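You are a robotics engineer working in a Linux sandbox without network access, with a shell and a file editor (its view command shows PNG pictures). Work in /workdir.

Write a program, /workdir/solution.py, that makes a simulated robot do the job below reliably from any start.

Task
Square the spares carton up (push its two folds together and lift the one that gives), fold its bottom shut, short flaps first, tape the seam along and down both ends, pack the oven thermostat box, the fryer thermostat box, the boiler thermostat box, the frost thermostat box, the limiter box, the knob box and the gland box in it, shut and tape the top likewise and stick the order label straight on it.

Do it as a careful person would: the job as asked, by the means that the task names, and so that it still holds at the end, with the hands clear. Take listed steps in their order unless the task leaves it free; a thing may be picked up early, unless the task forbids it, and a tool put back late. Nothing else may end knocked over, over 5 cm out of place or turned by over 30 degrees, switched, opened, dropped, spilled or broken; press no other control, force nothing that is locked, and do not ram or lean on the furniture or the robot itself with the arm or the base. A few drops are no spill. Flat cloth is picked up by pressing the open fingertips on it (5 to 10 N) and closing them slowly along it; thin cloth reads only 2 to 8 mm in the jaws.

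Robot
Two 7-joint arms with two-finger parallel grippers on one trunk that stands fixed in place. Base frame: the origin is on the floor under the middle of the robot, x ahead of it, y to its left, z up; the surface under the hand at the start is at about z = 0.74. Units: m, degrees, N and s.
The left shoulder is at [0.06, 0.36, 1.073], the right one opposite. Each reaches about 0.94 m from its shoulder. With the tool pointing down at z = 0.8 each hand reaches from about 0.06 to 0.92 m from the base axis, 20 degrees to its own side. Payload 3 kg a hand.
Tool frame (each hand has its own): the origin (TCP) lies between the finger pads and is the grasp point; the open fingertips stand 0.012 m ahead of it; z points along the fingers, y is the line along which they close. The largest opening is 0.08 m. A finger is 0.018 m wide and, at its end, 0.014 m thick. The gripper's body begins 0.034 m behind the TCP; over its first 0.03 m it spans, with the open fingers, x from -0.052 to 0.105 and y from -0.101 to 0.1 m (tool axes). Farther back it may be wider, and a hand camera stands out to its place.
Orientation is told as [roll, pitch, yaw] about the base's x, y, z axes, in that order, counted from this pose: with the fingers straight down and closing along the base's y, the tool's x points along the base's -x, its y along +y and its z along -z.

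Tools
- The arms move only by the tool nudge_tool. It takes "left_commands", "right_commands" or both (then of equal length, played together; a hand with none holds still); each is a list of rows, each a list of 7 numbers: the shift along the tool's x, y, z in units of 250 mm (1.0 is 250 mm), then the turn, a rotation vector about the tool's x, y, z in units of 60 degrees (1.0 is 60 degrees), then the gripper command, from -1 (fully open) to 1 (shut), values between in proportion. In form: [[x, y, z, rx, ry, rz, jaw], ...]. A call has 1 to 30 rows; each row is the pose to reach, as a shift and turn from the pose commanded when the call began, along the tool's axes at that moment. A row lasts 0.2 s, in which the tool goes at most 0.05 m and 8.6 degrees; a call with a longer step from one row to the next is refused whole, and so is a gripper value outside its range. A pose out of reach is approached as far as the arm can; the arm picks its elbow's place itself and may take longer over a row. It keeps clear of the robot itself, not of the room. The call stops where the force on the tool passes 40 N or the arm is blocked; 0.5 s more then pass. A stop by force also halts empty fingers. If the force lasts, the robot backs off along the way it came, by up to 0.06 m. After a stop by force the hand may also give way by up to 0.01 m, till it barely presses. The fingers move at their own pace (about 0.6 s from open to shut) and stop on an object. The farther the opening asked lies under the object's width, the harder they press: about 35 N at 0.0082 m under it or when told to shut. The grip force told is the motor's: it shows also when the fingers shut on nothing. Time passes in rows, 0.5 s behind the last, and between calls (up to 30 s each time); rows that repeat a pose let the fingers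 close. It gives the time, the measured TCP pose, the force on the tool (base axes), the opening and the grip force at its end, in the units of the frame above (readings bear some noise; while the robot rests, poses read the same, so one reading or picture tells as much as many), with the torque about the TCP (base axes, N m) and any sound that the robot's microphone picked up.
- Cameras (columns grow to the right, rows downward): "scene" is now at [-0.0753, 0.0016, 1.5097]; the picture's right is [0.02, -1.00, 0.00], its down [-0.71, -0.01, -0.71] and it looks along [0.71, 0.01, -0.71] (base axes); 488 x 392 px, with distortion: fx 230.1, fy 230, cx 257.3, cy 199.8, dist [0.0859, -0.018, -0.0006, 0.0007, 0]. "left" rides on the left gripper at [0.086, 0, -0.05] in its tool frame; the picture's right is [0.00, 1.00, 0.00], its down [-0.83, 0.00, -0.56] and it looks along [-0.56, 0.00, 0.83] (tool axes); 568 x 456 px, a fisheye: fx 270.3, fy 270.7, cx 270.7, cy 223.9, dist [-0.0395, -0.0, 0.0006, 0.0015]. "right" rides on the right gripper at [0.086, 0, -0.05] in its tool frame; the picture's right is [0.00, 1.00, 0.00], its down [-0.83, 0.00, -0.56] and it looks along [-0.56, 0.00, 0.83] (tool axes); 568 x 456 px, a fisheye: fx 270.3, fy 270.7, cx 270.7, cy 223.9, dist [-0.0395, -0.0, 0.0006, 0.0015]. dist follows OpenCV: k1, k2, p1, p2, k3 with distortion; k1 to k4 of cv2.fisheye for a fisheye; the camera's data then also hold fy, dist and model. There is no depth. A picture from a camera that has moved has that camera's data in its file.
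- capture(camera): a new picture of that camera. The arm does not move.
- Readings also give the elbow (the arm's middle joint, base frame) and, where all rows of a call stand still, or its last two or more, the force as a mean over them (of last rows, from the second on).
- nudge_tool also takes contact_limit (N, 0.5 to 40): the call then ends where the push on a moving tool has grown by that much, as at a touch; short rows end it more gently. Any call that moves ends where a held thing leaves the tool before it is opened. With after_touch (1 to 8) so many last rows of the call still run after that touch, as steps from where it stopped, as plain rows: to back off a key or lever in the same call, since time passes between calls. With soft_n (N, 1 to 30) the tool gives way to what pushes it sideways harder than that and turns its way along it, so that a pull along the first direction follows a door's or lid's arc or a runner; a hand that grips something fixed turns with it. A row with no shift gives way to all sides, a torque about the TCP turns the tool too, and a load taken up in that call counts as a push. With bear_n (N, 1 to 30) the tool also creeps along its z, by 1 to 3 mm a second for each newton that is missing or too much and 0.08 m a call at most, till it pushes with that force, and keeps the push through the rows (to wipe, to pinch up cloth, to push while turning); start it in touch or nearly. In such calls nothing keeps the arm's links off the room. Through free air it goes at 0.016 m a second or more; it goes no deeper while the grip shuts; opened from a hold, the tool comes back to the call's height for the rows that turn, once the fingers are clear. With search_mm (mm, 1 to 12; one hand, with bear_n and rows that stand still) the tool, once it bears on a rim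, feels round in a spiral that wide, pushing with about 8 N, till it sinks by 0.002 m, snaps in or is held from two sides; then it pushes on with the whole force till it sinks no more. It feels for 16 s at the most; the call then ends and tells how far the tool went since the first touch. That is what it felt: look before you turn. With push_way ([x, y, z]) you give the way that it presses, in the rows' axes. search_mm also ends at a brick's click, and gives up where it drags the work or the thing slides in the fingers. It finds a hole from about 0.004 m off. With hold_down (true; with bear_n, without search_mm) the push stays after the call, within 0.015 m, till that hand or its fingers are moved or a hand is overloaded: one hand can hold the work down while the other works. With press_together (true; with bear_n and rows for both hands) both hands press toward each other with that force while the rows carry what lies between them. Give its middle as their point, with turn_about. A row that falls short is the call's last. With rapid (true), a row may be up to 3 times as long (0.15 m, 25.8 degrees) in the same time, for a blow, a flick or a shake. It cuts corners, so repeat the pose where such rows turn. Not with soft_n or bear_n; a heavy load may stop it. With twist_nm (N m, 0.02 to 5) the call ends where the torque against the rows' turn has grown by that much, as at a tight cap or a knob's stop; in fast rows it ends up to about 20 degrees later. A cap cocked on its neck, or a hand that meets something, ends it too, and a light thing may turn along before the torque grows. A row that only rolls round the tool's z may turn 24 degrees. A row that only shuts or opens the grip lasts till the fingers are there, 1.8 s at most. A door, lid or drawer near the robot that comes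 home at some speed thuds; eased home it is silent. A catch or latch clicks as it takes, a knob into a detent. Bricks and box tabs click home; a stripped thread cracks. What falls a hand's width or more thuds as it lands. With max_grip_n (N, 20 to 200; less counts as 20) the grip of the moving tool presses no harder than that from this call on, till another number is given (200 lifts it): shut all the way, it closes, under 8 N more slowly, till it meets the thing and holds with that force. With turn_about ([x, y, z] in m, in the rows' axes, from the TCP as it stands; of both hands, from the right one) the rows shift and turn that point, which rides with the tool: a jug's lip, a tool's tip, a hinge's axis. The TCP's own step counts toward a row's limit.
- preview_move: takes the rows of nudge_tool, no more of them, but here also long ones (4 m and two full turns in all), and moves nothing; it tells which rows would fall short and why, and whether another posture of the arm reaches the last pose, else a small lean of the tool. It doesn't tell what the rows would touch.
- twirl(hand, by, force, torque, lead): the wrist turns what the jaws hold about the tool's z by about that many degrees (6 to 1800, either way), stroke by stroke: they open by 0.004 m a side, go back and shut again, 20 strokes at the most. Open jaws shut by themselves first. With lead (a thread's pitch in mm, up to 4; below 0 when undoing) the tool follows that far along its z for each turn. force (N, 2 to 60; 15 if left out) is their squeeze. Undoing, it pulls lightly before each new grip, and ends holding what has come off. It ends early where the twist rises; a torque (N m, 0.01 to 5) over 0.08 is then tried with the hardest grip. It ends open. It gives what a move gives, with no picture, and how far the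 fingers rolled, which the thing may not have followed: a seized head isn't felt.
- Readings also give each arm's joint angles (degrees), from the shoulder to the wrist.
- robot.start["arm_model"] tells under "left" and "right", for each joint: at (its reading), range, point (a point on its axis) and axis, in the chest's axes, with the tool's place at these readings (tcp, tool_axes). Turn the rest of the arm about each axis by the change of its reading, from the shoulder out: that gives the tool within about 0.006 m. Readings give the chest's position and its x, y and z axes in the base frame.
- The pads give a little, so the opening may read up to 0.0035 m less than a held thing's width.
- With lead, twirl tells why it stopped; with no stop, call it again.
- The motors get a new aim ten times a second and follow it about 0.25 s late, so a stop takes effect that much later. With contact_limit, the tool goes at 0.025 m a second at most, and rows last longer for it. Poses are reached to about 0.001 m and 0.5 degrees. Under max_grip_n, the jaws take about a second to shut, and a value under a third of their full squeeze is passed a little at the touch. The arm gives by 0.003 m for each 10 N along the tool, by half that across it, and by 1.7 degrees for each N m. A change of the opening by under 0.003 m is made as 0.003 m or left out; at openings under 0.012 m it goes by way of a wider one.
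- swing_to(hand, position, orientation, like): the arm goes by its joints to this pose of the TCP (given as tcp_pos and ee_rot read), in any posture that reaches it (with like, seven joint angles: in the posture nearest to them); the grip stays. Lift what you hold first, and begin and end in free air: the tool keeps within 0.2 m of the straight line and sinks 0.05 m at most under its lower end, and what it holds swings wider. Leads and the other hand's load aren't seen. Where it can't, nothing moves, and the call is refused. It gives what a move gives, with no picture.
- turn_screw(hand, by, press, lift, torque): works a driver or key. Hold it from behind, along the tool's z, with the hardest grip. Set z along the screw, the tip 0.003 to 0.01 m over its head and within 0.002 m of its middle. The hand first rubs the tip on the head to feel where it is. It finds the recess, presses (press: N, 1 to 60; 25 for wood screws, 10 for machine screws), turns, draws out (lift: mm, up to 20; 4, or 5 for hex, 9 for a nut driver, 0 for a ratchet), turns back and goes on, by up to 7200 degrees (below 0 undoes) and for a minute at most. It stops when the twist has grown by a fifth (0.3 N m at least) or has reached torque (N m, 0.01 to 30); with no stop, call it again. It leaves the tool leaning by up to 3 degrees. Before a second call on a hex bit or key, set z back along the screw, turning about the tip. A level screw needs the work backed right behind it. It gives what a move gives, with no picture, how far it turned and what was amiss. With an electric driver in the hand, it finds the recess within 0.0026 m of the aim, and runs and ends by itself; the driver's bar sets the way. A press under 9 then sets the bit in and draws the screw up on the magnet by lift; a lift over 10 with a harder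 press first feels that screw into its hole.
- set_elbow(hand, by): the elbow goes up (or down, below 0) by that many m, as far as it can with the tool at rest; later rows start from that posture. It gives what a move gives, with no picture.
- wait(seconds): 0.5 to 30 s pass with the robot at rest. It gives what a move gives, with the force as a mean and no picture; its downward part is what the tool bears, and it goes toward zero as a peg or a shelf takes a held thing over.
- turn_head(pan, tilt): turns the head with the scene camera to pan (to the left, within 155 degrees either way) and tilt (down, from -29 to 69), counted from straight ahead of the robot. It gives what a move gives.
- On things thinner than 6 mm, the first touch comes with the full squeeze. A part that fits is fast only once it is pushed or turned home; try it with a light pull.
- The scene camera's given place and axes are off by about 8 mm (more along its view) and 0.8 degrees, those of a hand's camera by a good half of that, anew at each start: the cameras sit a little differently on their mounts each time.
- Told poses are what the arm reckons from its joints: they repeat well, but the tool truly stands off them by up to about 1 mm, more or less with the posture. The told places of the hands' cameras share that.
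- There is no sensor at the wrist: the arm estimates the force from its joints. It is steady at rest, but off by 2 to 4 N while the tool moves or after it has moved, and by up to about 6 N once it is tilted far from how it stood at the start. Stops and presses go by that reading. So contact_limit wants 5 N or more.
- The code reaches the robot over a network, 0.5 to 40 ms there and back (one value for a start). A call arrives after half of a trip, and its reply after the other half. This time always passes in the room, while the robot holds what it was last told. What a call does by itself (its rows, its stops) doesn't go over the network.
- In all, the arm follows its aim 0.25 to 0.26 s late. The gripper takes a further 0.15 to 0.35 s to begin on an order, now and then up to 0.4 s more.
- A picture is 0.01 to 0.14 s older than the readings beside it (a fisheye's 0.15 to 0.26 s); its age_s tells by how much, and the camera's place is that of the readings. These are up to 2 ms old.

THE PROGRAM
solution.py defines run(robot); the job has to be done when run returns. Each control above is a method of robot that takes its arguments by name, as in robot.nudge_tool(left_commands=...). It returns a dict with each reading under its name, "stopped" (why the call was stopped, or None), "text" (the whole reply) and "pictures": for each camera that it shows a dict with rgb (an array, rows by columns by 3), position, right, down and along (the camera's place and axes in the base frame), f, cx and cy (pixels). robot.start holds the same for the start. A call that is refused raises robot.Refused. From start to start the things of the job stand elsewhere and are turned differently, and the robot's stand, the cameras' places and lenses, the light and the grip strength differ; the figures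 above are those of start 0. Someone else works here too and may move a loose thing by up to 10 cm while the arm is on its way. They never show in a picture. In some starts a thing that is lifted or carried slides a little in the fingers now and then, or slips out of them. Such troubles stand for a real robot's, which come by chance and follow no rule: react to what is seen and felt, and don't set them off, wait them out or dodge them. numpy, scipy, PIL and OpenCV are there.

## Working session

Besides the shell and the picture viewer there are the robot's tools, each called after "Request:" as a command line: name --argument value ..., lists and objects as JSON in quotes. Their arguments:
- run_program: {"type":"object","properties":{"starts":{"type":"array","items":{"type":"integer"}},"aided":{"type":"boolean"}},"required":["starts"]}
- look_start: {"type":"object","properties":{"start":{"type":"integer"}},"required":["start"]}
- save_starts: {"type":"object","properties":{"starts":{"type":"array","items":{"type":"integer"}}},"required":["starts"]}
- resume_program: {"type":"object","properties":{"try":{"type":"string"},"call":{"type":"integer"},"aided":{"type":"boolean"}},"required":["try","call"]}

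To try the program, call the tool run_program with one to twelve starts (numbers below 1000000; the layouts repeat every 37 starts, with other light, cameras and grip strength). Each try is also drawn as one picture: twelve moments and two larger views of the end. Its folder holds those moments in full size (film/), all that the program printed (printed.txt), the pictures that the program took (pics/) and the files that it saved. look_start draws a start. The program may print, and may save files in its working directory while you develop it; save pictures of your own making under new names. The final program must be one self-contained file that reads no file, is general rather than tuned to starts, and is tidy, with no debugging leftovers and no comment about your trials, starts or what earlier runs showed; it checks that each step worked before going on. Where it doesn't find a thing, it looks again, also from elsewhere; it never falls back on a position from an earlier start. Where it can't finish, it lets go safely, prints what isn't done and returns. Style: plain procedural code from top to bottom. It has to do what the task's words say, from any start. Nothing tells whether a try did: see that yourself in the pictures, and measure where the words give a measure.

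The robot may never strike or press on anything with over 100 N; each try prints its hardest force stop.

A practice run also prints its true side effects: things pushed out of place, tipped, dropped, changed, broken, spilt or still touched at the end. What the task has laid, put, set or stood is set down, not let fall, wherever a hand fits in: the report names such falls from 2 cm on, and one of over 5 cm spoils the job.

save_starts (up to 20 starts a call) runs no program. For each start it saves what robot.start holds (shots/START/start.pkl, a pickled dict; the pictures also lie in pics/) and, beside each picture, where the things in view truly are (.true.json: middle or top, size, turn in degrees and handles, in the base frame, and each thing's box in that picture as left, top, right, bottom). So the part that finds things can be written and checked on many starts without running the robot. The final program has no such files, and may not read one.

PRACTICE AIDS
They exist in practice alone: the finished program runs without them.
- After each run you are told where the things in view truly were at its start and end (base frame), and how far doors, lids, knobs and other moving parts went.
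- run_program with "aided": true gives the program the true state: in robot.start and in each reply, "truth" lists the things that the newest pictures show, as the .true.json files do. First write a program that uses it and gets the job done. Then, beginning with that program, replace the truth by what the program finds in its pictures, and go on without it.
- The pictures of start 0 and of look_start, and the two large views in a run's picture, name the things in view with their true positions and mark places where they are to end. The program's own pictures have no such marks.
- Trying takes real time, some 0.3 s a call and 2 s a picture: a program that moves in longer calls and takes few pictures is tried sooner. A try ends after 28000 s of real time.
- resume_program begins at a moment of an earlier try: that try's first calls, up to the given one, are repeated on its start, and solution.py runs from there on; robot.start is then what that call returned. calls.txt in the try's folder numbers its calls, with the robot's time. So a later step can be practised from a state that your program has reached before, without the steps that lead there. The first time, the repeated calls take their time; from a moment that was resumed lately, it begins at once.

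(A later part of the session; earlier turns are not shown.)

```bash
cd /workdir/dev; cat core.py gun.py steps.py
```

```text
from collections import namedtuple
from contextlib import suppress
from itertools import islice, product
from types import SimpleNamespace

import cv2
import numpy as np
from scipy.ndimage import correlate1d
from scipy.optimize import least_squares
from scipy.spatial.transform import Rotation as Rot

X, Y, Z = np.eye(3)
DOWN = np.diag([-1.0, 1.0, -1.0])  # tool axes with the fingers down, closing along y
SIDE = {'left': 1, 'right': -1}
TABLE, ABOVE = 0.74, 1.0  # heights of the table and for carrying

LONG, WIDE, CARD, FLAP = 0.120, 0.085, 0.004, 0.085  # the carton: half its inside length and width, thickness, length of a flap
BOTTOM_UP, TOP_UP = 0.929, 0.845  # height of its shut upper face, either way up
LABEL_Z = 0.815  # height of the label on its feeder
BOXES = {'oven thermostat': ('red', 0.052, 0.074, 0.040), 'fryer thermostat': ('yellow', 0.052, 0.074, 0.040),
         'boiler thermostat': ('blue', 0.052, 0.074, 0.040), 'frost thermostat': ('green', 0.052, 0.074, 0.040),
         'limiter': ('orange', 0.046, 0.060, 0.036), 'knob': ('white', 0.048, 0.050, 0.042), 'gland': ('purple', 0.046, 0.060, 0.030)}
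Block = namedtuple('Block', 'centre yaw size')  # stands on the table; size[0] lies along yaw


class Trouble(Exception):
    """A step did not work."""


class S:
    """What the robot last told and was last told, and where the things of the job were last seen."""
    robot = reply = None
    aim, jaw, mounts, heard = {}, {}, {}, ''
    corner = flat = spot = centre = yaw = top = gun = label = None
    boxes, piles, slid = {}, [], np.zeros(3)


# ---------------------------------------------------------------- geometry

def A(*v):
    return np.array(v, float)


def unit(v):
    return np.asarray(v, float) / np.linalg.norm(v)


def sin(deg):
    return np.sin(np.radians(deg))


def cos(deg):
    return np.cos(np.radians(deg))


def way(azimuth):
    return A(cos(azimuth), sin(azimuth), 0)


def azimuth(v):
    return np.degrees(np.arctan2(v[1], v[0]))


def near(angle, ref, period=360):
    """The equivalent of angle that lies nearest to ref."""
    return ref + (angle - ref + period / 2) % period - period / 2


def rot(axis, deg):
    return Rot.from_rotvec(unit(axis) * np.radians(deg)).as_matrix()


def at(p, z):
    return A(p[0], p[1], z)


def upright(yaw):
    """Tool axes with the fingers straight down; the camera looks toward this azimuth."""
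    return rot(Z, yaw) @ DOWN


def leaning(inward, lean):
    """Tool axes with the fingers lean degrees from straight down toward inward, camera on top."""
    z, x = inward * sin(lean) - Z * cos(lean), inward * cos(lean) + Z * sin(lean)
    return np.column_stack([x, np.cross(z, x), z])


def touching(point, R, across=0.009, along=0.0):
    """The pose that puts an edge or corner of the fingertips on point."""
    return point - R @ A(across, along, 0.012), R


def split(hand, R):
    """Tilt (a rotation vector) and twist (degrees, within the wrist's range) of a hand."""
    axis = np.cross(-Z, R[:, 2])
    size = np.linalg.norm(axis)
    tilt = axis / size * np.arctan2(size, -R[2, 2]) if size > 1e-9 else np.zeros(3)
    twist = azimuth((Rot.from_rotvec(-tilt).as_matrix() @ R @ DOWN)[:, 0])
    return tilt, near(twist, -SIDE[hand] * (55 if R[2, 2] < -0.52 else 20))


# ---------------------------------------------------------------- arms

def pose(hand):
    turn = Rot.from_euler('xyz', S.reply[hand + '_ee_rot'], degrees=True).as_matrix()
    return A(*S.reply[hand + '_tcp_pos']), turn @ DOWN


def lag(hand):
    """How far the tool is held back from where it was sent."""
    return S.aim[hand][0] - pose(hand)[0]


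def opening(hand):
    return S.reply[hand + '_opening']


def begin(robot):
    S.robot, S.reply = robot, robot.start
    for hand in SIDE:
        S.aim[hand], S.jaw[hand] = pose(hand), opening(hand)
    S.mounts, S.boxes, S.piles, S.slid, S.top = {}, {}, [], np.zeros(3), None


def play(paths, jaws=None, **options):
    """Run a list of poses (and an opening, or a list of them) per hand."""
    count = len(next(iter(paths.values())))
    widths = {hand: np.broadcast_to((jaws or {}).get(hand, S.jaw[hand]), count) for hand in paths}
    wide = any(Rot.from_matrix(S.aim[hand][1].T @ R).magnitude() > 2.6 for hand in paths for _, R in paths[hand])
    size = 20 if wide else 30
    for first in range(0, count, size):
        part, rows = slice(first, first + size), {}
        for hand, path in paths.items():
            p0, R0 = S.aim[hand]
            rows[hand + '_commands'] = [
                [*(R0.T @ (p - p0) / 0.25).tolist(), *(Rot.from_matrix(R0.T @ R).as_rotvec(degrees=True) / 60).tolist(),
                 float(np.clip(1 - width / 0.04, -1, 1))] for (p, R), width in zip(path[part], widths[hand][part])]
            S.jaw[hand] = widths[hand][part][-1]
        S.reply = S.robot.nudge_tool(**rows, **options)
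        lines = S.reply['text'].split('\n')
        S.heard += ''.join(line for line in lines if line.startswith('heard'))
        halt = S.reply['stopped'] or ('a pose is out of reach' if 'hand out of reach' in S.reply['text'] else None)
        for hand, path in paths.items():
            S.aim[hand] = pose(hand) if halt else path[part][-1]
        need(not halt, halt)


def go(step=0.04, turn=8, jaws=None, hold=0, options=None, **targets):
    """Move one or both hands through a pose or a list of poses, by step m and turn degrees a row."""
    targets = {hand: t if isinstance(t, list) else [t] for hand, t in targets.items()}
    paths = {hand: [S.aim[hand]] for hand in targets}
    for leg in zip(*targets.values()):
        legs, rows = {}, 1
        for hand, (p1, R1) in zip(targets, leg):
            p0, R0 = paths[hand][-1]
            (t0, w0), (t1, w1) = split(hand, R0), split(hand, R1)
            legs[hand] = np.r_[p0, t0, w0], np.r_[p1, t1, w1]
            rows = max(rows, np.linalg.norm(p1 - p0) / step, (np.degrees(np.linalg.norm(t1 - t0)) + abs(w1 - w0)) / turn)
        for hand, (a, b) in legs.items():
            for v in np.linspace(a, b, int(np.ceil(rows - 1e-6)) + 1)[1:]:
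                paths[hand].append((v[:3], Rot.from_rotvec(v[3:6]).as_matrix() @ upright(v[6])))
    play({hand: path[1:] + path[-1:] * hold for hand, path in paths.items()}, jaws, **(options or {}))


def both(poses, jaw=None, **how):
    """Move both hands through poses(hand)."""
    go(left=poses('left'), right=poses('right'), jaws=None if jaw is None else dict.fromkeys(SIDE, jaw), **how)


def shifted(hand, by):
    return S.aim[hand][0] + by, S.aim[hand][1]


def shift(hand, by, **how):
    go(**{hand: shifted(hand, by)}, **how)


def grip(hand, width, rows=3, **options):
    play({hand: [S.aim[hand]] * rows}, {hand: width}, **options)


def need(fact, otherwise):
    if not fact:
        raise Trouble(otherwise)


def reach(hand, joints):
    """The tool's pose at these joint angles."""
    model = S.robot.start['arm_model'][hand]
    turns = Rot.from_rotvec(np.radians(joints - A(*model['at']))[:, None] * np.array(model['axis'])).as_matrix()
    R, p = np.eye(3), np.zeros(3)
    for turn, point in zip(turns, np.array(model['point'])):
        R, p = R @ turn, p + R @ (point - turn @ point)
    return R @ model['tcp'] + p + S.robot.start['chest position'], R @ np.array(model['tool_axes']).T


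def posture(hand, p, R, swivel=0):
    """Joint angles for a pose with the elbow up and clear of the joints' ends, or None."""
    low, high = np.array(S.robot.start['arm_model'][hand]['range']).T
    side, (tilt, twist) = SIDE[hand], split(hand, R)
    bearing = -side * azimuth(p - A(0.06, side * 0.36, 0))
    guess = A(bearing, 25, 0, 110, -side * np.degrees(tilt[0]), 55, bearing + side * twist)

    def error(q):
        p1, R1 = reach(hand, q)
        cramped = np.maximum(0, 20 - np.minimum(q - low, high - q))
        return np.r_[1000 * (p - p1), 300 * Rot.from_matrix(R @ R1.T).as_rotvec(), 0.01 * (q[2] - swivel), 0.03 * cramped]

    found = least_squares(error, np.clip(guess, low + 4, high - 4), bounds=(low + 3, high - 3), max_nfev=40)
    return found.x if np.linalg.norm(found.fun[:6]) < 1 else None


def settle(hand, swivel=0):
    """Bring the arm back to its usual posture if its elbow has wandered, or swing the elbow out by swivel degrees."""
    p, R = S.aim[hand]
    joints = posture(hand, p, R, swivel)
    if joints is not None and np.abs(joints - S.reply[hand + '_joint angles']).max() > (10 if swivel else 35):
        print('   settle', hand, np.round(S.reply[hand + '_joint angles']), np.round(joints))  #DEV
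        S.reply = S.robot.swing_to(hand=hand, position=p.tolist(), like=joints.tolist(),
                                   orientation=Rot.from_matrix(R @ DOWN).as_euler('xyz', degrees=True).tolist())
        S.aim[hand] = pose(hand) if S.reply['stopped'] else (p, R)


def elbows_up(*hands):
    """Leaning a hand swings its elbow out until forearm and hand line up; this brings it back with the tool at rest."""
    for hand in hands or SIDE:
        if abs(S.reply[hand + '_joint angles'][2]) > 25:
            S.reply = S.robot.set_elbow(hand=hand, by=0.3)
            print('   elbow', hand, S.reply['stopped'], qq(), mm(lag(hand)))  #DEV


def over(hand, p, R, width=None, swivel=0, height=ABOVE):
    """Rise, cross over to above p or as near as the arm reaches, and turn the hand on the way."""
    here, turned = S.aim[hand]
    shoulder = A(0.06, 0.36 * SIDE[hand], 0)

    def drawn_in(q):
        arm = at(q, 0) - shoulder
        return at(shoulder + arm * min(1, 0.74 / np.linalg.norm(arm)), height)

    go(**{hand: [(at(here, max(here[2], 0.88)), turned), (drawn_in(here), turned), (drawn_in(p), R)]}, jaws={hand: width} if width else None)
    settle(hand, swivel)


def park():
    both(lambda hand: [(at(S.aim[hand][0], 1.1), S.aim[hand][1]), (A(0.42, 0.48 * SIDE[hand], 1.1), DOWN)], jaw=0.08)
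    for hand in SIDE:
        settle(hand)


def inward(hand, line=Y):
    """The direction along line that leads from this hand's side to the middle."""
    return -SIDE[hand] * line * np.sign(line[1])


def stand_back(aside=0.0):
    """Both hands rise and go to the sides of the working spot, looking at it."""
    def path(hand):
        p, R = S.aim[hand]
        rest, high = at(S.spot + aside, 1.0) - 0.33 * inward(hand), max(p[2], 1.0)
        return [(at(p, high), R), (at(rest, high), leaning(inward(hand), 78)), (rest, leaning(inward(hand), 78))]

    both(path, jaw=0.08, hold=1)
    for hand in SIDE:
        settle(hand)


# ---------------------------------------------------------------- the tape gun

ROLLER, ROLLER_R = A(-0.182, -0.035, 0), 0.0125  # the roller's middle, from the grip, and its radius
BRACE = rot(Y, -19)  # with the hand tilted so, the handle's tail rests under the wrist and the gun cannot tip


def pried():
    """By how many degrees the gun's handle has levered the jaws apart."""
    return max(0, (opening('right') - 0.022) / 0.00033)


def gun_grip(z):
    return at(S.gun[0], z), upright(S.gun[1]) @ BRACE


def slide_gun(by):
    """Shift the gun along the table by the top of its handle."""
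    place, yaw = S.gun
    go(right=(at(place, 0.83), upright(yaw)), jaws={'right': 0.05}, step=0.02)
    go(right=(at(place, 0.787), upright(yaw)), step=0.01, hold=1, options={'contact_limit': 12})
    grip('right', 0, max_grip_n=200)
    need(0.015 < opening('right') < 0.026, 'the tape gun was not in the jaws')
    shift('right', by, step=0.006, hold=1)
    grip('right', 0.06)
    shift('right', 0.04 * Z)
    S.gun, S.slid = (place + by, yaw), S.slid + by


def take_gun():
    """Pick the gun up, after sliding it aside if the palm would meet the label feeder."""
    place, yaw = S.gun
    place, yaw = S.gun = find_on_right('tape gun', gun_in, look_down('right', place + 0.04 * way(yaw), yaw, 0.97))
    feeder, leftward = Block(S.label[0] + 0.026 * way(S.label[1]), S.label[1], (0.118, 0.12, 0.076)), way(yaw + 90)
    p, R = gun_grip(0.769)
    aside = next((d for d in np.arange(0, 0.06, 0.01) if clearance(hand_points(0.06) @ R.T + p + d * leftward, [feeder]) > 0.006), 0.06)
    print('   aside', aside)  #DEV
    over('right', at(place, 0), upright(yaw), 0.06, height=0.95)
    if aside:
        slide_gun(aside * leftward)
    go(right=gun_grip(0.815))
    go(right=gun_grip(0.769), step=0.012, hold=1, options={'contact_limit': 12})
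    grip('right', 0, 4, max_grip_n=200)
    need(holds_gun(), 'the tape gun was not in the jaws')
    snap('gun gripped', 'scene'); print('   force', S.reply['right_finger_force'])  #DEV
    go(right=gun_grip(0.95), step=0.02)
    need(holds_gun(), 'the tape gun slipped out')


def holds_gun():
    return S.jaw['right'] == 0 and 0.017 < opening('right') < 0.034


def put_gun_back():
    """Lay the gun down where it was found."""
    p, R = S.aim['right']
    high = max(p[2], S.top + 0.21)
    go(right=[(at(p, high), R), (A(max(p[0], 0.52), S.centre[1] - 0.2, high), R), gun_grip(1.0), gun_grip(0.8)])
    snap('gun back', 'scene')  #DEV
    p, R = gun_grip(0.7695)
    go(right=(p - 0.002 * way(S.gun[1]), R), step=0.005, hold=1)
    grip('right', 0.06)
    shift('right', 0.06 * Z)
    if S.slid.any():
        slide_gun(-S.slid)
    shift('right', 0.12 * Z)


def tape():
    """Run the gun up the far end, along the seam and down the near end, and cut the tape there."""
    centre, top, along = S.centre, S.top, way(near(S.yaw, 0, 180))
    end, leftward, roller = LONG + CARD, np.cross(Z, along), ROLLER.copy()
    wall, now = end + ROLLER_R, A(end + 0.03, 0.03, 3, 0)

    def gun(x, z, slope, sag):
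        R = rot(leftward, -slope) @ np.column_stack([Z, along, leftward])
        return at(centre + x * along, top + z) - R @ roller, R @ BRACE @ rot(Z, -sag)

    def roll(*keys, step=0.005, sag=0.0):
        rows, S.heard = [], ''
        for key in np.column_stack([keys, np.full(len(keys), sag)]):
            count = max(np.linalg.norm(key[:2] - now[:2]) / step, abs(key[2:] - now[2:]).sum() / 5, 1)
            rows.extend(np.linspace(now, key, int(np.ceil(count)) + 1)[1:])
            now[:] = key
        play({'right': [gun(*row) for row in rows + rows[-1:]]})
        print('  ', np.round(now[:2] * 1000), np.round(now[2:]), opening('right'), np.round(1000 * lag('right'), 1), S.heard[7:])  #DEV

    p, R = gun(*now)
    go(right=[(at(S.aim['right'][0], 1.12), S.aim['right'][1]), (p - 0.16 * leftward + 0.03 * Z, R), (p, R)])
    settle('right')
    go(left=(at(centre + 0.08 * along + 0.3 * leftward, top + 0.17), leaning(-leftward, 88)), hold=1)
    roller[0] += slide_in_jaws(look('left'))
    hold_shut()
    for press in (0.02, 0.026, 0.032):
        roll((end + 0.03, now[1], 3), (end + 0.03, -0.054, 3), step=0.02)
        roll((wall - press, -0.054, 3), step=0.003)
        roll((wall - press, -0.008, 3))
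        if 'rip' in S.heard:
            break
    need('rip' in S.heard, 'the tape did not stick')
    roll((wall - press, 0.0145, 3), (end - 0.01, 0.008, 10), (end - 0.07, 0.008, 10))

    R = leaning(-leftward, 58)
    stand = touching(at(centre - 0.035 * along + 0.056 * leftward, top), R, -0.009)[0]
    shift('left', 0.04 * Z, step=0.01)
    go(left=[(at(centre - 0.115 * along + 0.17 * leftward, top + 0.1), S.aim['left'][1]), (stand + 0.05 * Z, R)], jaws={'left': 0.08})
    go(left=(stand - 0.013 * Z, R), step=0.008, hold=1)
    roll((0.008 - end, 0.008, 10), step=0.012)
    need('rip' in S.heard, 'the tape did not run along the seam')

    roll((-end - 0.005, 0.0155, 10), (-end - 0.018, 0.0135, 10), (-end - 0.018, 0.0095, 50), (-end - 0.018, 0.001, 96), step=0.01)
    sag = pried()
    roll((-end - 0.018, -0.0065, 96), step=0.004, sag=sag)
    free = lag('right')
    for touch in np.arange(-0.001, 0.02, 0.0015) - wall:
        roll((touch, -0.0065, 96), step=0.004, sag=sag)
        if (lag('right') - free) @ along > 0.0006:
            break
    roll((touch, -0.051, 96), sag=sag)
    sag = pried()
    roll((touch - 0.001, -0.053, 62), sag=sag)
    sounds = S.heard
    for slope, deeper in ((48, 0), (44, 0), (40, 0), (37, 0), (35, 0.002), (33, 0.005), (33, 0.009)):
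        roll((touch - 0.001 + deeper, now[1] - 0.0006, slope), sag=sag)
        sounds += S.heard
        if slope <= 40 and sounds.rfind('snap') > sounds.rfind('rip'):
            break
    need('snap' in sounds, 'the tape was not cut')
    roll((-end - 0.06, now[1], slope), step=0.008, sag=sag)
    roll((-end - 0.045, 0.03, 8), step=0.02)
    shift('left', 0.05 * Z, step=0.01)
    st('taped', 'bt'[S.top < 0.9])  #DEV


# ---------------------------------------------------------------- the job, step by step

def find_flat_carton():
    park()
    flat = flat_carton_in(look('scene'))
    for hand in SIDE:
        if flat is None:
            flat = flat_carton_in(look_down(hand, A(0.6, 0.08 * SIDE[hand], 0)))
            park()
    need(flat is not None, 'the flat carton is not to be seen')
    return flat


def look_over():
    """Find everything, true the cameras up on the flat carton and choose the working spot."""
    flat = find_flat_carton()
    views = look('scene')
    for hand, side in SIDE.items():
        for x, y, turn, height in ((-0.05, 0.05, 0, 1.05), (0.03, 0.1, -90, 0.95), (0.04, 0.03, -180, 1.05), (-0.02, 0.27, 0, 1.12)):
            views += look_down(hand, at(flat, 0) + A(x, side * y, 0), side * turn, height)
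        park()
    S.flat = adjust_cameras(views, flat)
    chk_flat()  #DEV
    S.corner = table_corner(views)
    print('   corner', mm(S.corner))  #DEV
    S.gun, S.label = find_on_right('tape gun', gun_in, views[-1:]), find_on_right('label', label_in, views[-1:])
    S.spot = A(0.635, max(-0.01, S.gun[0][1] + 0.31), 0)


def square_carton():
    if S.top is None:
        seen = find_flat_carton()
        if np.linalg.norm(seen[:2] - S.flat[:2]) > 0.004 or abs(seen[2] - S.flat[2]) > 1.5:
            S.flat = fit(look_down('left', at(seen, 0) - 0.05 * X, 0, 1.05), flat_carton, seen, A(0.02, 0.02, 5)).values
            chk_flat()  #DEV
        find_boxes(list(BOXES))
        clear_away()
        park()
        square_up()
        S.centre, S.yaw, S.top = S.spot, 90, BOTTOM_UP
    _, seen = find_carton(skew=15)
    need(abs(seen[3]) < 25 and abs(near(S.yaw, 90, 180) - 90) < 20, 'the carton is not square')


def fold_flaps():
    """Short flaps first; each long flap is then creased over them, and keeps them down."""
    if S.top == BOTTOM_UP and not short_flaps_down(find_carton(skew=15)[0]):
        crease_shorts()
    for _ in range(6):
        views, seen = bring_to(90)
        down = short_flaps_down(views)
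        angles = [long_flap_angle(views, seen, far) for far in (False, True)]
        chk_flaps(angles)  #DEV
        if min(angles) > 30 and down:
            return
        need(down or max(angles) < 25, 'a short flap is not under the long ones')
        crease_long(angles[0] > 30, 70 if down else 40 if S.top == BOTTOM_UP else 0)
    raise Trouble('the flaps do not stay folded')


def tape_seam():
    bring_to(0)
    attempt(take_gun)
    try:
        tape()
    finally:
        if holds_gun():
            put_gun_back()
    need(seam_is_taped(find_carton()[0]), 'the seam is not covered')


def turn_over():
    if S.top == BOTTOM_UP:
        bring_to(0)
        flip()
    bring_to(0)
    splay()
    views, seen = bring_to(90)
    print('   splayed', [round(long_flap_angle(views, seen, far)) for far in (False, True)])  #DEV
    need(all(long_flap_angle(views, seen, far) < 10 for far in (False, True)), 'a long flap hangs over the opening')


def pack_boxes():
    """The four thermostats go on the floor in two rows, each small box on a pile that leaves it room."""
    bring_to(90)
    find_boxes(list(S.boxes))
    slots, floor = [(1, 30), (-1, 30), (1, 0), (-1, 0)], TABLE + 2 * CARD
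    for name in [name for name in BOXES if name in S.boxes]:
        if len(S.piles) < 4:
            S.piles.append(pack(name, *slots[len(S.piles)], floor))
        else:
            slot = min((0, 3, 2, 1), key=lambda slot: max(0.09, S.piles[slot] + S.boxes[name].size[2]))
            S.piles[slot] += pack(name, *slots[slot], floor + S.piles[slot])


def put_label_on():
    label = label_on_carton()
    if not label:
        bring_to(0)
        take_label()
        attempt(lay_label)
        let_label_go()
        label = label_on_carton()
    need(label, 'the label is not on the carton')
    press_label(*label)
    label = label_on_carton()
    park()
    need(label, 'the label did not stay on the carton')
    print(f'The label lies {abs(near(label[1] - S.yaw, 0, 180)):.1f} degrees off the seam.')


def withdraw():
    """Take both hands away from whatever they touch, and open them."""
    for hand in SIDE:
        with suppress(Trouble):
            if S.jaw[hand] == 0 and opening(hand) > 0.01:
                grip(hand, 0.08, max_grip_n=200)
            shift(hand, -0.03 * S.aim[hand][1][:, 2], step=0.01)
            go(**{hand: (at(S.aim[hand][0], max(S.aim[hand][0][2], ABOVE)), S.aim[hand][1])}, step=0.02)


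def attempt(step, tries=3):
    """Run a step; when it fails, withdraw and begin it again."""
    for left in reversed(range(tries)):
        try:
            return step()
        except (Trouble, S.robot.Refused) as trouble:
            print(f'{step.__name__}: {trouble}')
            dev_trouble(trouble)  #DEV
            withdraw()
            need(left, str(trouble))


STEPS = (('find the things', look_over), ('square the carton up', square_carton), ('fold the bottom shut', fold_flaps),
         ('tape the bottom', tape_seam), ('turn the carton over', turn_over), ('pack the boxes', pack_boxes),
         ('fold the top shut', fold_flaps), ('tape the top', tape_seam), ('stick the label on', put_label_on))


def run(robot):
    begin(robot)
    for index, (_, step) in enumerate(STEPS):
        if not dev_stage(index): continue  #DEV
        try:
            attempt(step)
        except Trouble:
            print('Not done: ' + '; '.join(what for what, _ in STEPS[index:]) + '.')
            return
    if UNTIL > 8: finale()  #DEV
    print('The carton is packed, taped and labelled.')
```

```bash
cd /workdir/dev; cat job.py pack.py
```

```text
# ---------------------------------------------------------------- the carton

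def clasp(axis, most):
    """Close both hands in along the axis until they press firmly on what is between them."""
    for _ in range(int(most / 0.002)):
        if sum(lag(hand) @ inward(hand, axis) for hand in SIDE) > 0.008:
            return True
        both(lambda hand: shifted(hand, 0.002 * inward(hand, axis)), hold=1)
    return False


def carry(legs, step=0.012, turn=4):
    """Move both hands as one body; a leg is the place of their middle and their turn from now."""
    middle = (S.aim['left'][0] + S.aim['right'][0]) / 2
    both(lambda hand: [(p + T @ (S.aim[hand][0] - middle), T @ S.aim[hand][1]) for p, T in legs], step=step, turn=turn)


def half_span(opened):
    """Half the distance between the two folds of a tube that is opened by this angle."""
    return np.sqrt(LONG ** 2 + WIDE ** 2 + 2 * LONG * WIDE * cos(opened))


def square_up():
    """Push the folds together, lift the right one, open the tube to its stop and stand it bottom up."""
    yaw, spot, u = S.flat[2], S.spot, way(S.flat[2])
    middle = at(S.flat, 0) - 0.018 * np.cross(Z, u)
    corner = at(middle, TABLE + CARD + 0.0005) + (LONG - WIDE) * u

    def edge(hand, point, lean):
        return touching(point, leaning(SIDE[hand] * u, lean) @ rot(Z, 180), -0.009)

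    def lying(opened, rocked, push, leans, up=0.0):
        folds = {'left': corner + 2 * LONG * (Z * sin(rocked) - u * cos(rocked)),
                 'right': corner + 2 * WIDE * (u * cos(opened - rocked) + Z * sin(opened - rocked)) - 0.002 * Z}
        squeeze = push * unit(folds['right'] - folds['left'])
        return {hand: edge(hand, folds[hand] + SIDE[hand] * squeeze + up * Z, lean) for hand, lean in zip(SIDE, leans)}

    def hanging(opened, leans):
        height = TABLE + 0.02 + 2 * LONG * WIDE * sin(opened) / half_span(opened)
        return {hand: edge(hand, at(middle, height) - SIDE[hand] * half_span(opened) * u, lean) for hand, lean in zip(SIDE, leans)}

    def at_folds(push, up):
        return lying(2, 0, push, (9, 6.5), up).get

    def through(*stages, step=0.008):
        both(lambda hand: [stage[hand] for stage in stages], step=step, turn=4, hold=1)
        st('open')  #DEV
        return sum(lag(hand) @ inward(hand, u) for hand in SIDE)

    both(at_folds(-0.015, 0.12), jaw=0.03)
    for hand in SIDE:
        settle(hand)
    both(at_folds(-0.015, 0.07), step=0.02, hold=1)
    seen = fit(look('left', 'right'), flat_carton, S.flat, A(0.01, 0.01, 3), 0.01)
    print('   folds', round(seen.share, 2), mm(seen.values[:2] - S.flat[:2]), round(seen.values[2] - yaw, 1))  #DEV
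    need(seen.share > 0.42 and np.linalg.norm(seen.values[:2] - S.flat[:2]) < 0.012, 'the carton is not where it was')
    both(at_folds(-0.008, 0.015), step=0.02)
    both(at_folds(-0.008, 0), step=0.004, hold=1)
    strain = through(lying(2, 0, 0.004, (9, 6.5)), step=0.003)
    print('   touch', round(strain, 4))  #DEV
    need(strain > 0.0015, 'the fingertips missed the folds')
    through(lying(6.5, 0, 0.004, (9, 6.5)), lying(6.5, 0, 0.008, (9, 6.5)), lying(8, 0, 0.011, (9, 7)), step=0.002)
    strain = through(lying(13, 0, 0.009, (9, 9)), lying(20, 0, 0.007, (9, 11)), lying(32, 2, 0.004, (11, 11)), step=0.005)
    print('   strain', round(strain, 4))  #DEV
    if strain > 0.015:
        through(lying(20, 0, -0.001, (9, 11)), lying(2, 0, 0.001, (9, 6.5)))
        raise Trouble('the fold did not give')
    through(lying(40, 10, 0.003, (15, 11)), lying(50, 17, 0.002, (22, 15)), hanging(62, (30, 22)))
    elbows_up()
    through(hanging(76, (38, 30)), hanging(90, (45, 38)))
    elbows_up()
    through(hanging(105, (52, 46)), hanging(120, (58, 53)), hanging(135, (64, 60)))
    elbows_up()
    need(clasp(u, 0.02), 'the carton did not open between the hands')
    st('clasp')  #DEV
    held, over = (S.aim['left'][0] + S.aim['right'][0]) / 2, at(spot, 0.98) - 0.02 * X
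    carry([(at(held, 0.95), np.eye(3)), (over, rot(Z, -90 - yaw))])
    carry([(over, rot(Y, roll)) for roll in (30, 60, 90)])
    st('rolled')  #DEV
    rolled = dict(S.aim)
    squeeze = half_span(135) - ((rolled['left'][0] + rolled['left'][1] @ A(-0.009, 0, 0.012)) - (rolled['right'][0] + rolled['right'][1] @ A(-0.009, 0, 0.012)))[1] / 2

    def standing(hand, opened, seam, z, push):
        fold = LONG * way(seam) - WIDE * way(seam + opened - 180)
        R = rot(Z, (seam - 45) * (0.8 if hand == 'left' else -0.2)) @ rolled[hand][1]
        return touching(at(spot, z) + SIDE[hand] * (fold - push * unit(fold)), R, -0.009)

    both(lambda hand: [standing(hand, 135, seam, z, squeeze) for seam, z in ((45, 0.96), (56, 0.94), (68, 0.92))], step=0.01, turn=4)
    both(lambda hand: standing(hand, 135, 68, 0.897, squeeze), step=0.005)
    st('down')  #DEV
    both(lambda hand: [standing(hand, opened, seam, 0.897, 0) for opened, seam in ((125, 75), (112, 84), (100, 90), (75, 90))], step=0.008)
    st('eased', 't')  #DEV
    both(lambda hand: standing(hand, 65, 90, 0.897, -0.03), step=0.012)


def on_flap(hinge, inn, angle, radius):
    """A point on the outer face of a flap that is folded in by angle."""
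    return hinge + radius * (inn * sin(angle) + Z * cos(angle)) + CARD * (Z * sin(angle) - inn * cos(angle))


def crease_shorts():
    """Fold both short flaps in with spread fingertips, which also squares the loose tube."""
    def fingers(hand, angle, back=0.0):
        inn = inward(hand, way(S.yaw))
        hinge = at(S.centre, S.top - 0.0065) - (LONG + back) * inn
        return touching(on_flap(hinge, inn, angle, 0.03), leaning(inn, 72), -0.009)

    both(lambda hand: fingers(hand, 0, 0.06), jaw=0.06)
    both(lambda hand: [fingers(hand, angle) for angle in (0, 20, 40, 60, 80, 105)], step=0.006, hold=1)
    st('creased', 'b')  #DEV
    both(lambda hand: [fingers(hand, 70), fingers(hand, 35), fingers(hand, 35, 0.06)], step=0.012)


def crease_long(far, start):
    """One finger of each hand holds a short flap down while the other draws a long flap over it and presses it flat."""
    across = np.cross(inward('right', way(S.yaw)), Z) * (-1 if far else 1)

    def fingers(hand, deep, angle, roll, width, up=0.0, back=0.0):
        inn = inward(hand, way(S.yaw))
        R = rot(np.cross(Z, across), roll) @ leaning(inn, 72)
        hinge = at(S.centre, S.top - 0.0065 + up) - (LONG + back) * inn + (deep - WIDE) * across
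        return touching(on_flap(hinge, inn, angle, 0.028), R, -0.009, -np.sign(R[2, 1]) * (width / 2 + 0.014))

    def curl(hands, keys, counts):
        rows = np.vstack([np.linspace(a, b, count + 1)[1:] for a, b, count in zip(keys, keys[1:], counts)])
        play({hand: [fingers(hand, *row) for row in rows] for hand in hands}, dict.fromkeys(hands, rows[:, 3]))
        st('curled', 'bt'[S.top < 0.9])  #DEV

    before, held = (0.058, start, 17, 0.08, 0, 0.06), (0.069, 108, 17, 0.08, -0.005, 0)
    pinched, slid_out, flat = (0.069, 96, 64, 0.016, -0.005, 0), (0.122, 108, 25, 0.052, 0, 0), (0.122, 100, 2, 0.052, 0, 0)
    both(lambda hand: fingers(hand, *before), jaw=0.08)
    curl(SIDE, [before, (0.058, start, 17, 0.08, 0, 0), (0.069, 88, 17, 0.08, 0, 0), held, held], (7, 3 + (88 - start) // 10, 4, 1))
    curl(SIDE, [held, (0.069, 101, 56, 0.072, -0.005, 0), pinched], (9, 14))
    for hand in SIDE:
        curl([hand], [pinched, (0.073, 84, 60, 0.022, 0, 0), (0.093, 84, 44, 0.031, 0, 0), (0.122, 84, 25, 0.052, 0, 0), slid_out], (3, 3, 5, 3))
    curl(SIDE, [slid_out, flat, flat], (6, 1))
    curl(SIDE, [flat, (0.105, 90, 2, 0.052, 0.075, 0), (0.105, 90, 2, 0.052, 0.075, 0.07)], (7, 4))


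def quarter_turn():
    """Two fingertips push the walls near opposite corners until the carton has turned left by a quarter."""
    askew = near(S.yaw, 0, 90)
    deep, broad = (WIDE, LONG) if abs(sin(S.yaw)) > 0.7 else (LONG, WIDE)

    def finger(hand, share, gap=0.0, back=0.0):
        arm = rot(Z, askew + share * (90 - askew)) @ A(deep + CARD + gap, broad - 0.014 + back, 0)
        point = at(S.centre + share * (S.spot - S.centre) + SIDE[hand] * arm, S.top - 0.012)
        return touching(point, leaning(inward(hand, way(90 + askew * (1 - share))), 68), 0.009, 0.014)

    both(lambda hand: finger(hand, 0, 0.012, 0.07), jaw=0, hold=2, options={'max_grip_n': 200})
    both(lambda hand: finger(hand, 0, 0.012))
    both(lambda hand: [finger(hand, share) for share in np.linspace(0, 1, 19)], step=0.012, hold=1)
    both(lambda hand: finger(hand, 1, 0.06), step=0.02)
    S.centre, S.yaw = S.spot, S.yaw - askew + 90
    st('turned', 'bt'[S.top < 0.9])  #DEV


def hold_shut():
    """The left hand closes down on both long flaps, near the robot's end."""
    centre, top, along = S.centre, S.top, way(near(S.yaw, 0, 180))
    R = upright(azimuth(along))

    def tent(angle):
        return at(centre - 0.095 * along, top + 0.0095 + 0.072 * cos(angle) + CARD * sin(angle)), R

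    angles = np.arange(45, 97, 3)
    gaps = np.minimum(0.08, 2 * (WIDE - 0.072 * sin(np.minimum(angles + 3, 90)) + CARD * cos(np.minimum(angles + 3, 90))))
    go(left=[(at(S.aim['left'][0], max(S.aim['left'][0][2], top + 0.14)), S.aim['left'][1]), (tent(0)[0] + 0.04 * Z, R)], jaws={'left': 0.08})
    settle('left')
    go(left=tent(42), step=0.012)
    play({'left': [tent(angle) for angle in angles]}, {'left': gaps})
    st('tent', 'bt'[S.top < 0.9])  #DEV
    need(lag('left')[2] > -0.008, 'the flaps did not go down')


def palm(hand, middle, across, turned, half):
    """The pose of open fingertips against a side wall; turned by 180 degrees the camera is on top."""
    inn, dip = inward(hand, across), -12 * cos(turned)
    return middle - (half + 0.012 * cos(dip) + 0.009 * abs(sin(dip))) * inn, rot(across, turned - 180) @ leaning(inn, 90 - dip)


def take_between(z, turned):
    """Press the side walls between both hands at this height; gives the direction across them and half their distance."""
    line, wall = way(near(S.yaw, 90, 90)), (LONG if abs(sin(S.yaw)) > 0.7 else WIDE) + CARD
    both(lambda hand: [palm(hand, at(S.centre, 1.0), line, angle, wall + 0.14) for angle in (180, (180 + turned) / 2, turned)], jaw=0.07)
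    both(lambda hand: [palm(hand, at(S.centre, z + up), line, turned, wall + gap) for up, gap in ((0.1, 0.012 + turned / 4000), (0, 0.012))], step=0.02)
    both(lambda hand: palm(hand, at(S.centre, z), line, turned, wall - 0.002), step=0.004, hold=1)
    need(clasp(line, 0.012), 'the carton was not between the hands')
    return line, (S.aim['left'][0] - S.aim['right'][0]) @ line / 2 - 0.012 * cos(12) - 0.009 * sin(12) - 0.002


def release_at_spot(z, half):
    both(lambda hand: palm(hand, at(S.spot, z), Y, 180, half + 0.016), step=0.004)
    both(lambda hand: palm(hand, at(S.spot, z + 0.06), Y, 180, half + 0.06), step=0.02)
    S.centre, S.yaw = S.spot, 90 * round(S.yaw / 90)


def slide_back():
    """Slide the carton between both hands to the working spot and set it straight."""
    z = S.top - 0.034
    _, half = take_between(z, 180)
    both(lambda hand: palm(hand, at(S.spot, z), Y, 180, half + 0.002), step=0.008, turn=3, hold=1)
    release_at_spot(z, half)


def flip():
    """Lift the carton by its long walls and turn it over."""
    line, half = take_between(0.86, 0)
    st('clasp')  #DEV
    both(lambda hand: [palm(hand, at(p, z), across, 0, half) for p, z, across in ((S.centre, 0.86, line), (S.centre, 0.96, line), (S.spot, 0.96, Y))], step=0.012)
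    both(lambda hand: [palm(hand, at(S.spot, 0.96), Y, turned, half) for turned in range(5, 181, 5)], step=0.012, hold=1)
    st('over')  #DEV
    both(lambda hand: palm(hand, at(S.spot, 0.826), Y, 180, half), step=0.012)
    both(lambda hand: palm(hand, at(S.spot, 0.811), Y, 180, half), step=0.004, hold=1)
    S.top = TOP_UP
    release_at_spot(0.811, half)
    st('flipped', 't')  #DEV


def splay():
    """Bend both long top flaps outward, so that they lead the hand in."""
    def fingers(hand, out, z):
        inn = inward(hand, way(S.yaw + 90))
        return at(S.centre - out * inn, z), upright(azimuth(inn))

    both(lambda hand: [fingers(hand, 0.2, 1.0), fingers(hand, 0.064, 0.98), fingers(hand, 0.064, 0.917)], jaw=0.06)
    both(lambda hand: fingers(hand, WIDE + 0.023, 0.917), step=0.006, hold=1)
    st('splayed', 't')  #DEV
    both(lambda hand: [fingers(hand, 0.075, 0.917), fingers(hand, 0.075, 0.98), fingers(hand, 0.2, 1.0)], step=0.02)
    st('splayed', 't')  #DEV


def bring_to(seam):
    """Have the carton stand on the working spot with its seam along this azimuth; gives the last look at it."""
    for _ in range(5):
        views, seen = find_carton()
        askew = abs(near(S.yaw - seam, 0, 180))
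        if abs(near(S.yaw, 0, 90)) > (20 if askew > 45 else 6) or np.linalg.norm(S.centre - S.spot) > (0.05 if askew > 45 else 0.025):
            slide_back()
        elif askew > 45:
            quarter_turn()
        else:
            return views, seen
    raise Trouble('the carton does not stay on the working spot')


# ---------------------------------------------------------------- the boxes

BITE, HOVER = 0.005, 0.09  # depth of a grip; distance of the last look
Grasp = namedtuple('Grasp', 'hand turn lean skew spare offset')


def hand_points(width):
    """Points on the outside of a hand, in its tool frame."""
    fingers = [(x, side * (width / 2 + y), z) for x in (-0.009, 0.009) for side in (-1, 1)
               for y, z in ((0, 0.012), (0.014, 0.012), (0.015, -0.01), (0.022, -0.03))]
    palm = [(side * x, y, z) for side in (-1, 1) for x, z in ((0.022, -0.034), (0.032, -0.1)) for y in np.linspace(-0.1, 0.1, 9)]
    fittings = [(x, y, z) for x in (-0.052, 0.07, 0.108) for y in (-0.02, 0.02) for z in (-0.046, -0.088)]
    wrist = [(0.055 * cos(a), 0.055 * sin(a), z) for a in range(0, 360, 45) for z in (-0.12, -0.2)]
    return np.array(fingers + palm + fittings + wrist)


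def clearance(points, blocks):
    """The least gap between these points and the table or the blocks."""
    gaps = [points[:, 2].min() - TABLE]
    for block in blocks:
        local = np.abs((points - at(block.centre, TABLE)) @ rot(Z, block.yaw))
        gaps.append((local - A(0.5, 0.5, 1) * block.size).max(axis=1).min())
    return min(gaps)


def span(box, grasp):
    """How wide a box is between the jaws."""
    return box.size[0 if grasp.turn % 180 else 1] / cos(grasp.skew) + 0.018 * abs(sin(grasp.skew))


def grasp_pose(box, grasp):
    """The pose and the opening with which the hand comes to a box."""
    yaw = box.yaw + grasp.turn + grasp.skew
    R = rot(way(yaw - 90), grasp.lean) @ upright(yaw)
    depth = 0.01 if grasp.lean else BITE
    return at(box.centre, TABLE + box.size[2] - depth) - grasp.offset * way(yaw), R, min(0.08, span(box, grasp) + grasp.spare)


def can_grasp(box, grasp, blocks):
    p, R, width = grasp_pose(box, grasp)
    side = SIDE[grasp.hand]
    arm = p - A(0.06, 0.36 * side, 1.073)
    if not -228 < side * split(grasp.hand, R)[1] < 95 or np.linalg.norm(arm - 0.22 * R[:, 2]) > 0.84:
        return False
    points = np.vstack([hand_points(width) - back * Z for back in (0, 0.03, 0.06, HOVER)]) @ R.T + p
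    farther = p + 0.005 * unit(at(arm, 0))
    return clearance(points, blocks) > grasp.spare / 5 and all(posture(grasp.hand, farther + up * Z, R) is not None for up in (0, 0.1))


def packing_grasps(box):
    """Upright grasps across the narrow side, off its middle by as much as the hand needs in the carton."""
    turns = sorted((-90, 90), key=lambda turn: abs(near(box.yaw + turn, -60) + 60))
    return [Grasp('left', turn, 0, 0, spare, box.size[1] / 2 - 0.023) for spare in (0.018, 0.01) for turn in turns]


def any_grasps(box):
    """Every way to pick a box up, the surest first."""
    hands = [hand for hand in SIDE if hand == 'left' or (box.centre[1] < 0.1 and S.top is None)]
    grasps = [Grasp(*choice) for choice in product(hands, (-90, 90, 0, 180), (0, 15, -15, 28, -28, 33, -45, 45, -56, 56),
                                                   (0, 12, -12, 24, -24), (0.018, 0.008, 0.004), (0, 0.011, -0.011))]
    tight = {g: min(g.spare, 0.08 - span(box, g)) for g in grasps}
    return sorted((g for g in grasps if tight[g] > 0.0035 and not (g.skew and g.offset)), key=lambda g: (
        abs(g.lean) + 1.5 * abs(g.skew) + 70 * (g.hand == 'right') + 4000 * (0.018 - tight[g]) + 2000 * abs(g.offset)))


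def first_grasp(box, grasps, blocks):
    return next((grasp for grasp in grasps if can_grasp(box, grasp, blocks)), None)


def packing_carton():
    return Block(S.centre if S.top else S.spot, 0, (2 * WIDE + 0.04, 2 * LONG + 0.02, 0.195))


def beside(name):
    return [box for other, box in S.boxes.items() if other != name]


def plan_move(name, obstacles, barred):
    """A grasp and a free place from which the box can be packed, or None. Barred are discs to stay out of."""
    box, others = S.boxes[name], beside(name)
    grid = [A(x, y, 0) for x in np.arange(S.corner[0] + 0.06, 0.82, 0.02) for y in np.arange(S.corner[1] - 0.06, 0.2, -0.02)]

    def room(p):
        return min([0.12] + [np.linalg.norm(p - other.centre) for other in others] + [np.linalg.norm(p - q) - r + 0.12 for q, r in barred])

    places = sorted((p for p in grid if room(p) > 0.09), key=lambda p: 0.01 * np.linalg.norm(p - A(0.62, 0.42, 0)) - room(p))
    for grasp in islice((g for g in any_grasps(box) if can_grasp(box, g, others + obstacles)), 6):
        for p, facing in product(places, (-90, -60, -30, 0, -120, -150, 180, 30, 60)):
            moved = Block(p, facing - grasp.turn, box.size)
            if can_grasp(moved, grasp._replace(skew=0), others + obstacles) and first_grasp(moved, packing_grasps(moved), others + [packing_carton()]):
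                return grasp, moved
    return None


def holds_box(hand):
    return S.jaw[hand] == 0 and opening(hand) > 0.024


def pick(name, grasp):
    """Come up to a box, look once more and take it; False if it lies otherwise than was thought."""
    hand, box = grasp.hand, S.boxes[name]
    p, R, width = grasp_pose(box, grasp)
    over(hand, p - HOVER * R[:, 2], R, width)
    go(**{hand: (p - HOVER * R[:, 2], R)}, step=0.03, hold=1)
    share, seen = box_in(look(hand), name, around(box.centre, 0.13))
    chk_box(name, share, seen, 0.002)  #DEV
    need(share > 0.5, f'the {name} box is not where it was')
    seen = S.boxes[name] = seen._replace(yaw=near(seen.yaw, box.yaw, 90 if seen.size[1] - seen.size[0] < 0.003 else 180))
    if np.linalg.norm(seen.centre - box.centre) > 0.01 or abs(seen.yaw - box.yaw) > 10 or not np.allclose(seen.size, box.size, atol=0.003):
        return False
    p, R, width = grasp_pose(seen, grasp)
    go(**{hand: (p - 0.03 * R[:, 2], R)}, step=0.015)
    go(**{hand: (p, R)}, step=0.006, hold=1, options={'contact_limit': 10})
    grip(hand, 0, 2, max_grip_n=20)
    print('   gripped', name, opening(hand), S.reply['clock'])  #DEV
    need(-0.009 < opening(hand) - box.size[0 if grasp.turn % 180 else 1] < 0.016, f'the {name} box is not in the jaws')
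    shift(hand, 0.06 * Z, step=0.015)
    return True


def lower(hand, most):
    """Go down until what is held touches."""
    with suppress(Trouble):
        shift(hand, -most * Z, step=0.002, options={'contact_limit': 8})


def set_down(name, grasp, place):
    """Put the held box on the table."""
    hand, (p, R, width) = grasp.hand, grasp_pose(place, grasp._replace(skew=0))
    over(hand, p, R)
    go(**{hand: (p + 0.016 * Z, R)}, step=0.02)
    lower(hand, 0.018)
    st('placed')  #DEV
    grip(hand, width, max_grip_n=200)
    shift(hand, 0.06 * Z, step=0.015)
    S.boxes[name] = place


def stow(name, grasp, row, tilt, floor):
    """Set the held box down in one row of the carton; a tilted hand reaches farther toward the left end."""
    need(see_carton(look('right', 'scene')) is not None, 'the carton is not where it was')
    hand, along = grasp.hand, way(near(S.yaw, 90, 180))
    across = row * np.cross(along, Z)
    R = rot(np.cross(along, Z), tilt) @ upright(azimuth(across))
    width, _, height = S.boxes[name].size
    middle, end = (0.033, 0.047) if tilt else (0, -0.017)

    def inside(s, z):
        return at(S.centre + 0.028 * across + s * along, z), R

    low = floor + width / 2 * sin(tilt) + (height - BITE) * cos(tilt)
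    over(hand, *inside(middle, ABOVE), swivel=40)
    held()  #DEV
    try:
        go(**{hand: [inside(middle, ABOVE), inside(middle, low + 0.06), inside(end, low + 0.014)]}, step=0.02)
    except Trouble:
        if holds_box(hand) and pose(hand)[0][2] > low + 0.03:
            raise
    lower(hand, S.aim[hand][0][2] - low + 0.003)
    st('set'); print('   set', opening(hand), round(pose(hand)[0][2] - low, 4), bool(S.reply['stopped']))  #DEV
    grip(hand, width + 0.01, max_grip_n=200)
    del S.boxes[name]
    shift(hand, -0.012 * R[:, 2], step=0.004, jaws={hand: width + (0.024 if tilt else 0.01)})
    shift(hand, -0.018 * R[:, 2], step=0.006)
    go(**{hand: [inside(middle, low + 0.06), inside(middle, ABOVE)]}, step=0.03)
    show_boxes()  #DEV


def transfer(name, grasp, put, *where):
    """Pick a box up and put it somewhere. After a mishap it is put back if it is still held, and else looked for."""
    hand = grasp.hand
    if hand == 'right':
        park()
    try:
        if pick(name, grasp):
            put(name, grasp, *where)
    except Trouble as trouble:
        print(f'The {name} box: {trouble}')
        if holds_box(hand):
            go(**{hand: (at(S.aim[hand][0], ABOVE), S.aim[hand][1])}, step=0.02)
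            set_down(name, grasp, S.boxes[name])
        elif S.top and clearance(at(pose(hand)[0], 0.9)[None], [packing_carton()]) < -0.025:
            S.boxes.pop(name, None)
        else:
            grip(hand, 0.08 if S.jaw[hand] == 0 else S.jaw[hand], max_grip_n=200)
            if hand == 'right':
                park()
            find_boxes([name])
    if hand == 'right':
        park()


def clear_away():
    """Move the boxes that are in the way of the carton or out of an upright hand's reach."""
    middle, yaw = at(S.flat, 0), S.flat[2]
    obstacles, barred = [Block(middle, yaw, (0.41, 0.275, 0.016))], [(S.spot, 0.265), (middle - 0.205 * way(yaw), 0.09)]

    def in_the_way(box):
        return any(np.linalg.norm(box.centre - q) < r - 0.02 for q, r in barred)

    for _ in range(5):
        for name in sorted(S.boxes, key=lambda name: np.linalg.norm(S.boxes[name].centre - S.spot)):
            box = S.boxes[name]
            if in_the_way(box) or not first_grasp(box, packing_grasps(box), [packing_carton()]):
                plan = plan_move(name, obstacles, barred)
                print('   move', name, plan and (tuple(plan[0]), mm(plan[1].centre), plan[1].yaw))  #DEV
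                if plan:
                    transfer(name, plan[0], set_down, plan[1])


def pack(name, row, tilt, floor):
    """Put one box into the carton, if need be by way of another place; gives its height as it lies there."""
    for _ in range(8):
        box = S.boxes[name]
        grasp = first_grasp(box, packing_grasps(box), beside(name) + [packing_carton()])
        if grasp:
            transfer(name, grasp, stow, row, tilt, floor)
        else:
            plan = plan_move(name, [packing_carton()], [(S.centre, 0.265)])
            need(plan, f'the {name} box cannot be reached')
            print('   move', name, tuple(plan[0]))  #DEV
            transfer(name, plan[0], set_down, plan[1])
        if name not in S.boxes:
            return box.size[2]
    raise Trouble(f'the {name} box could not be picked up')
```

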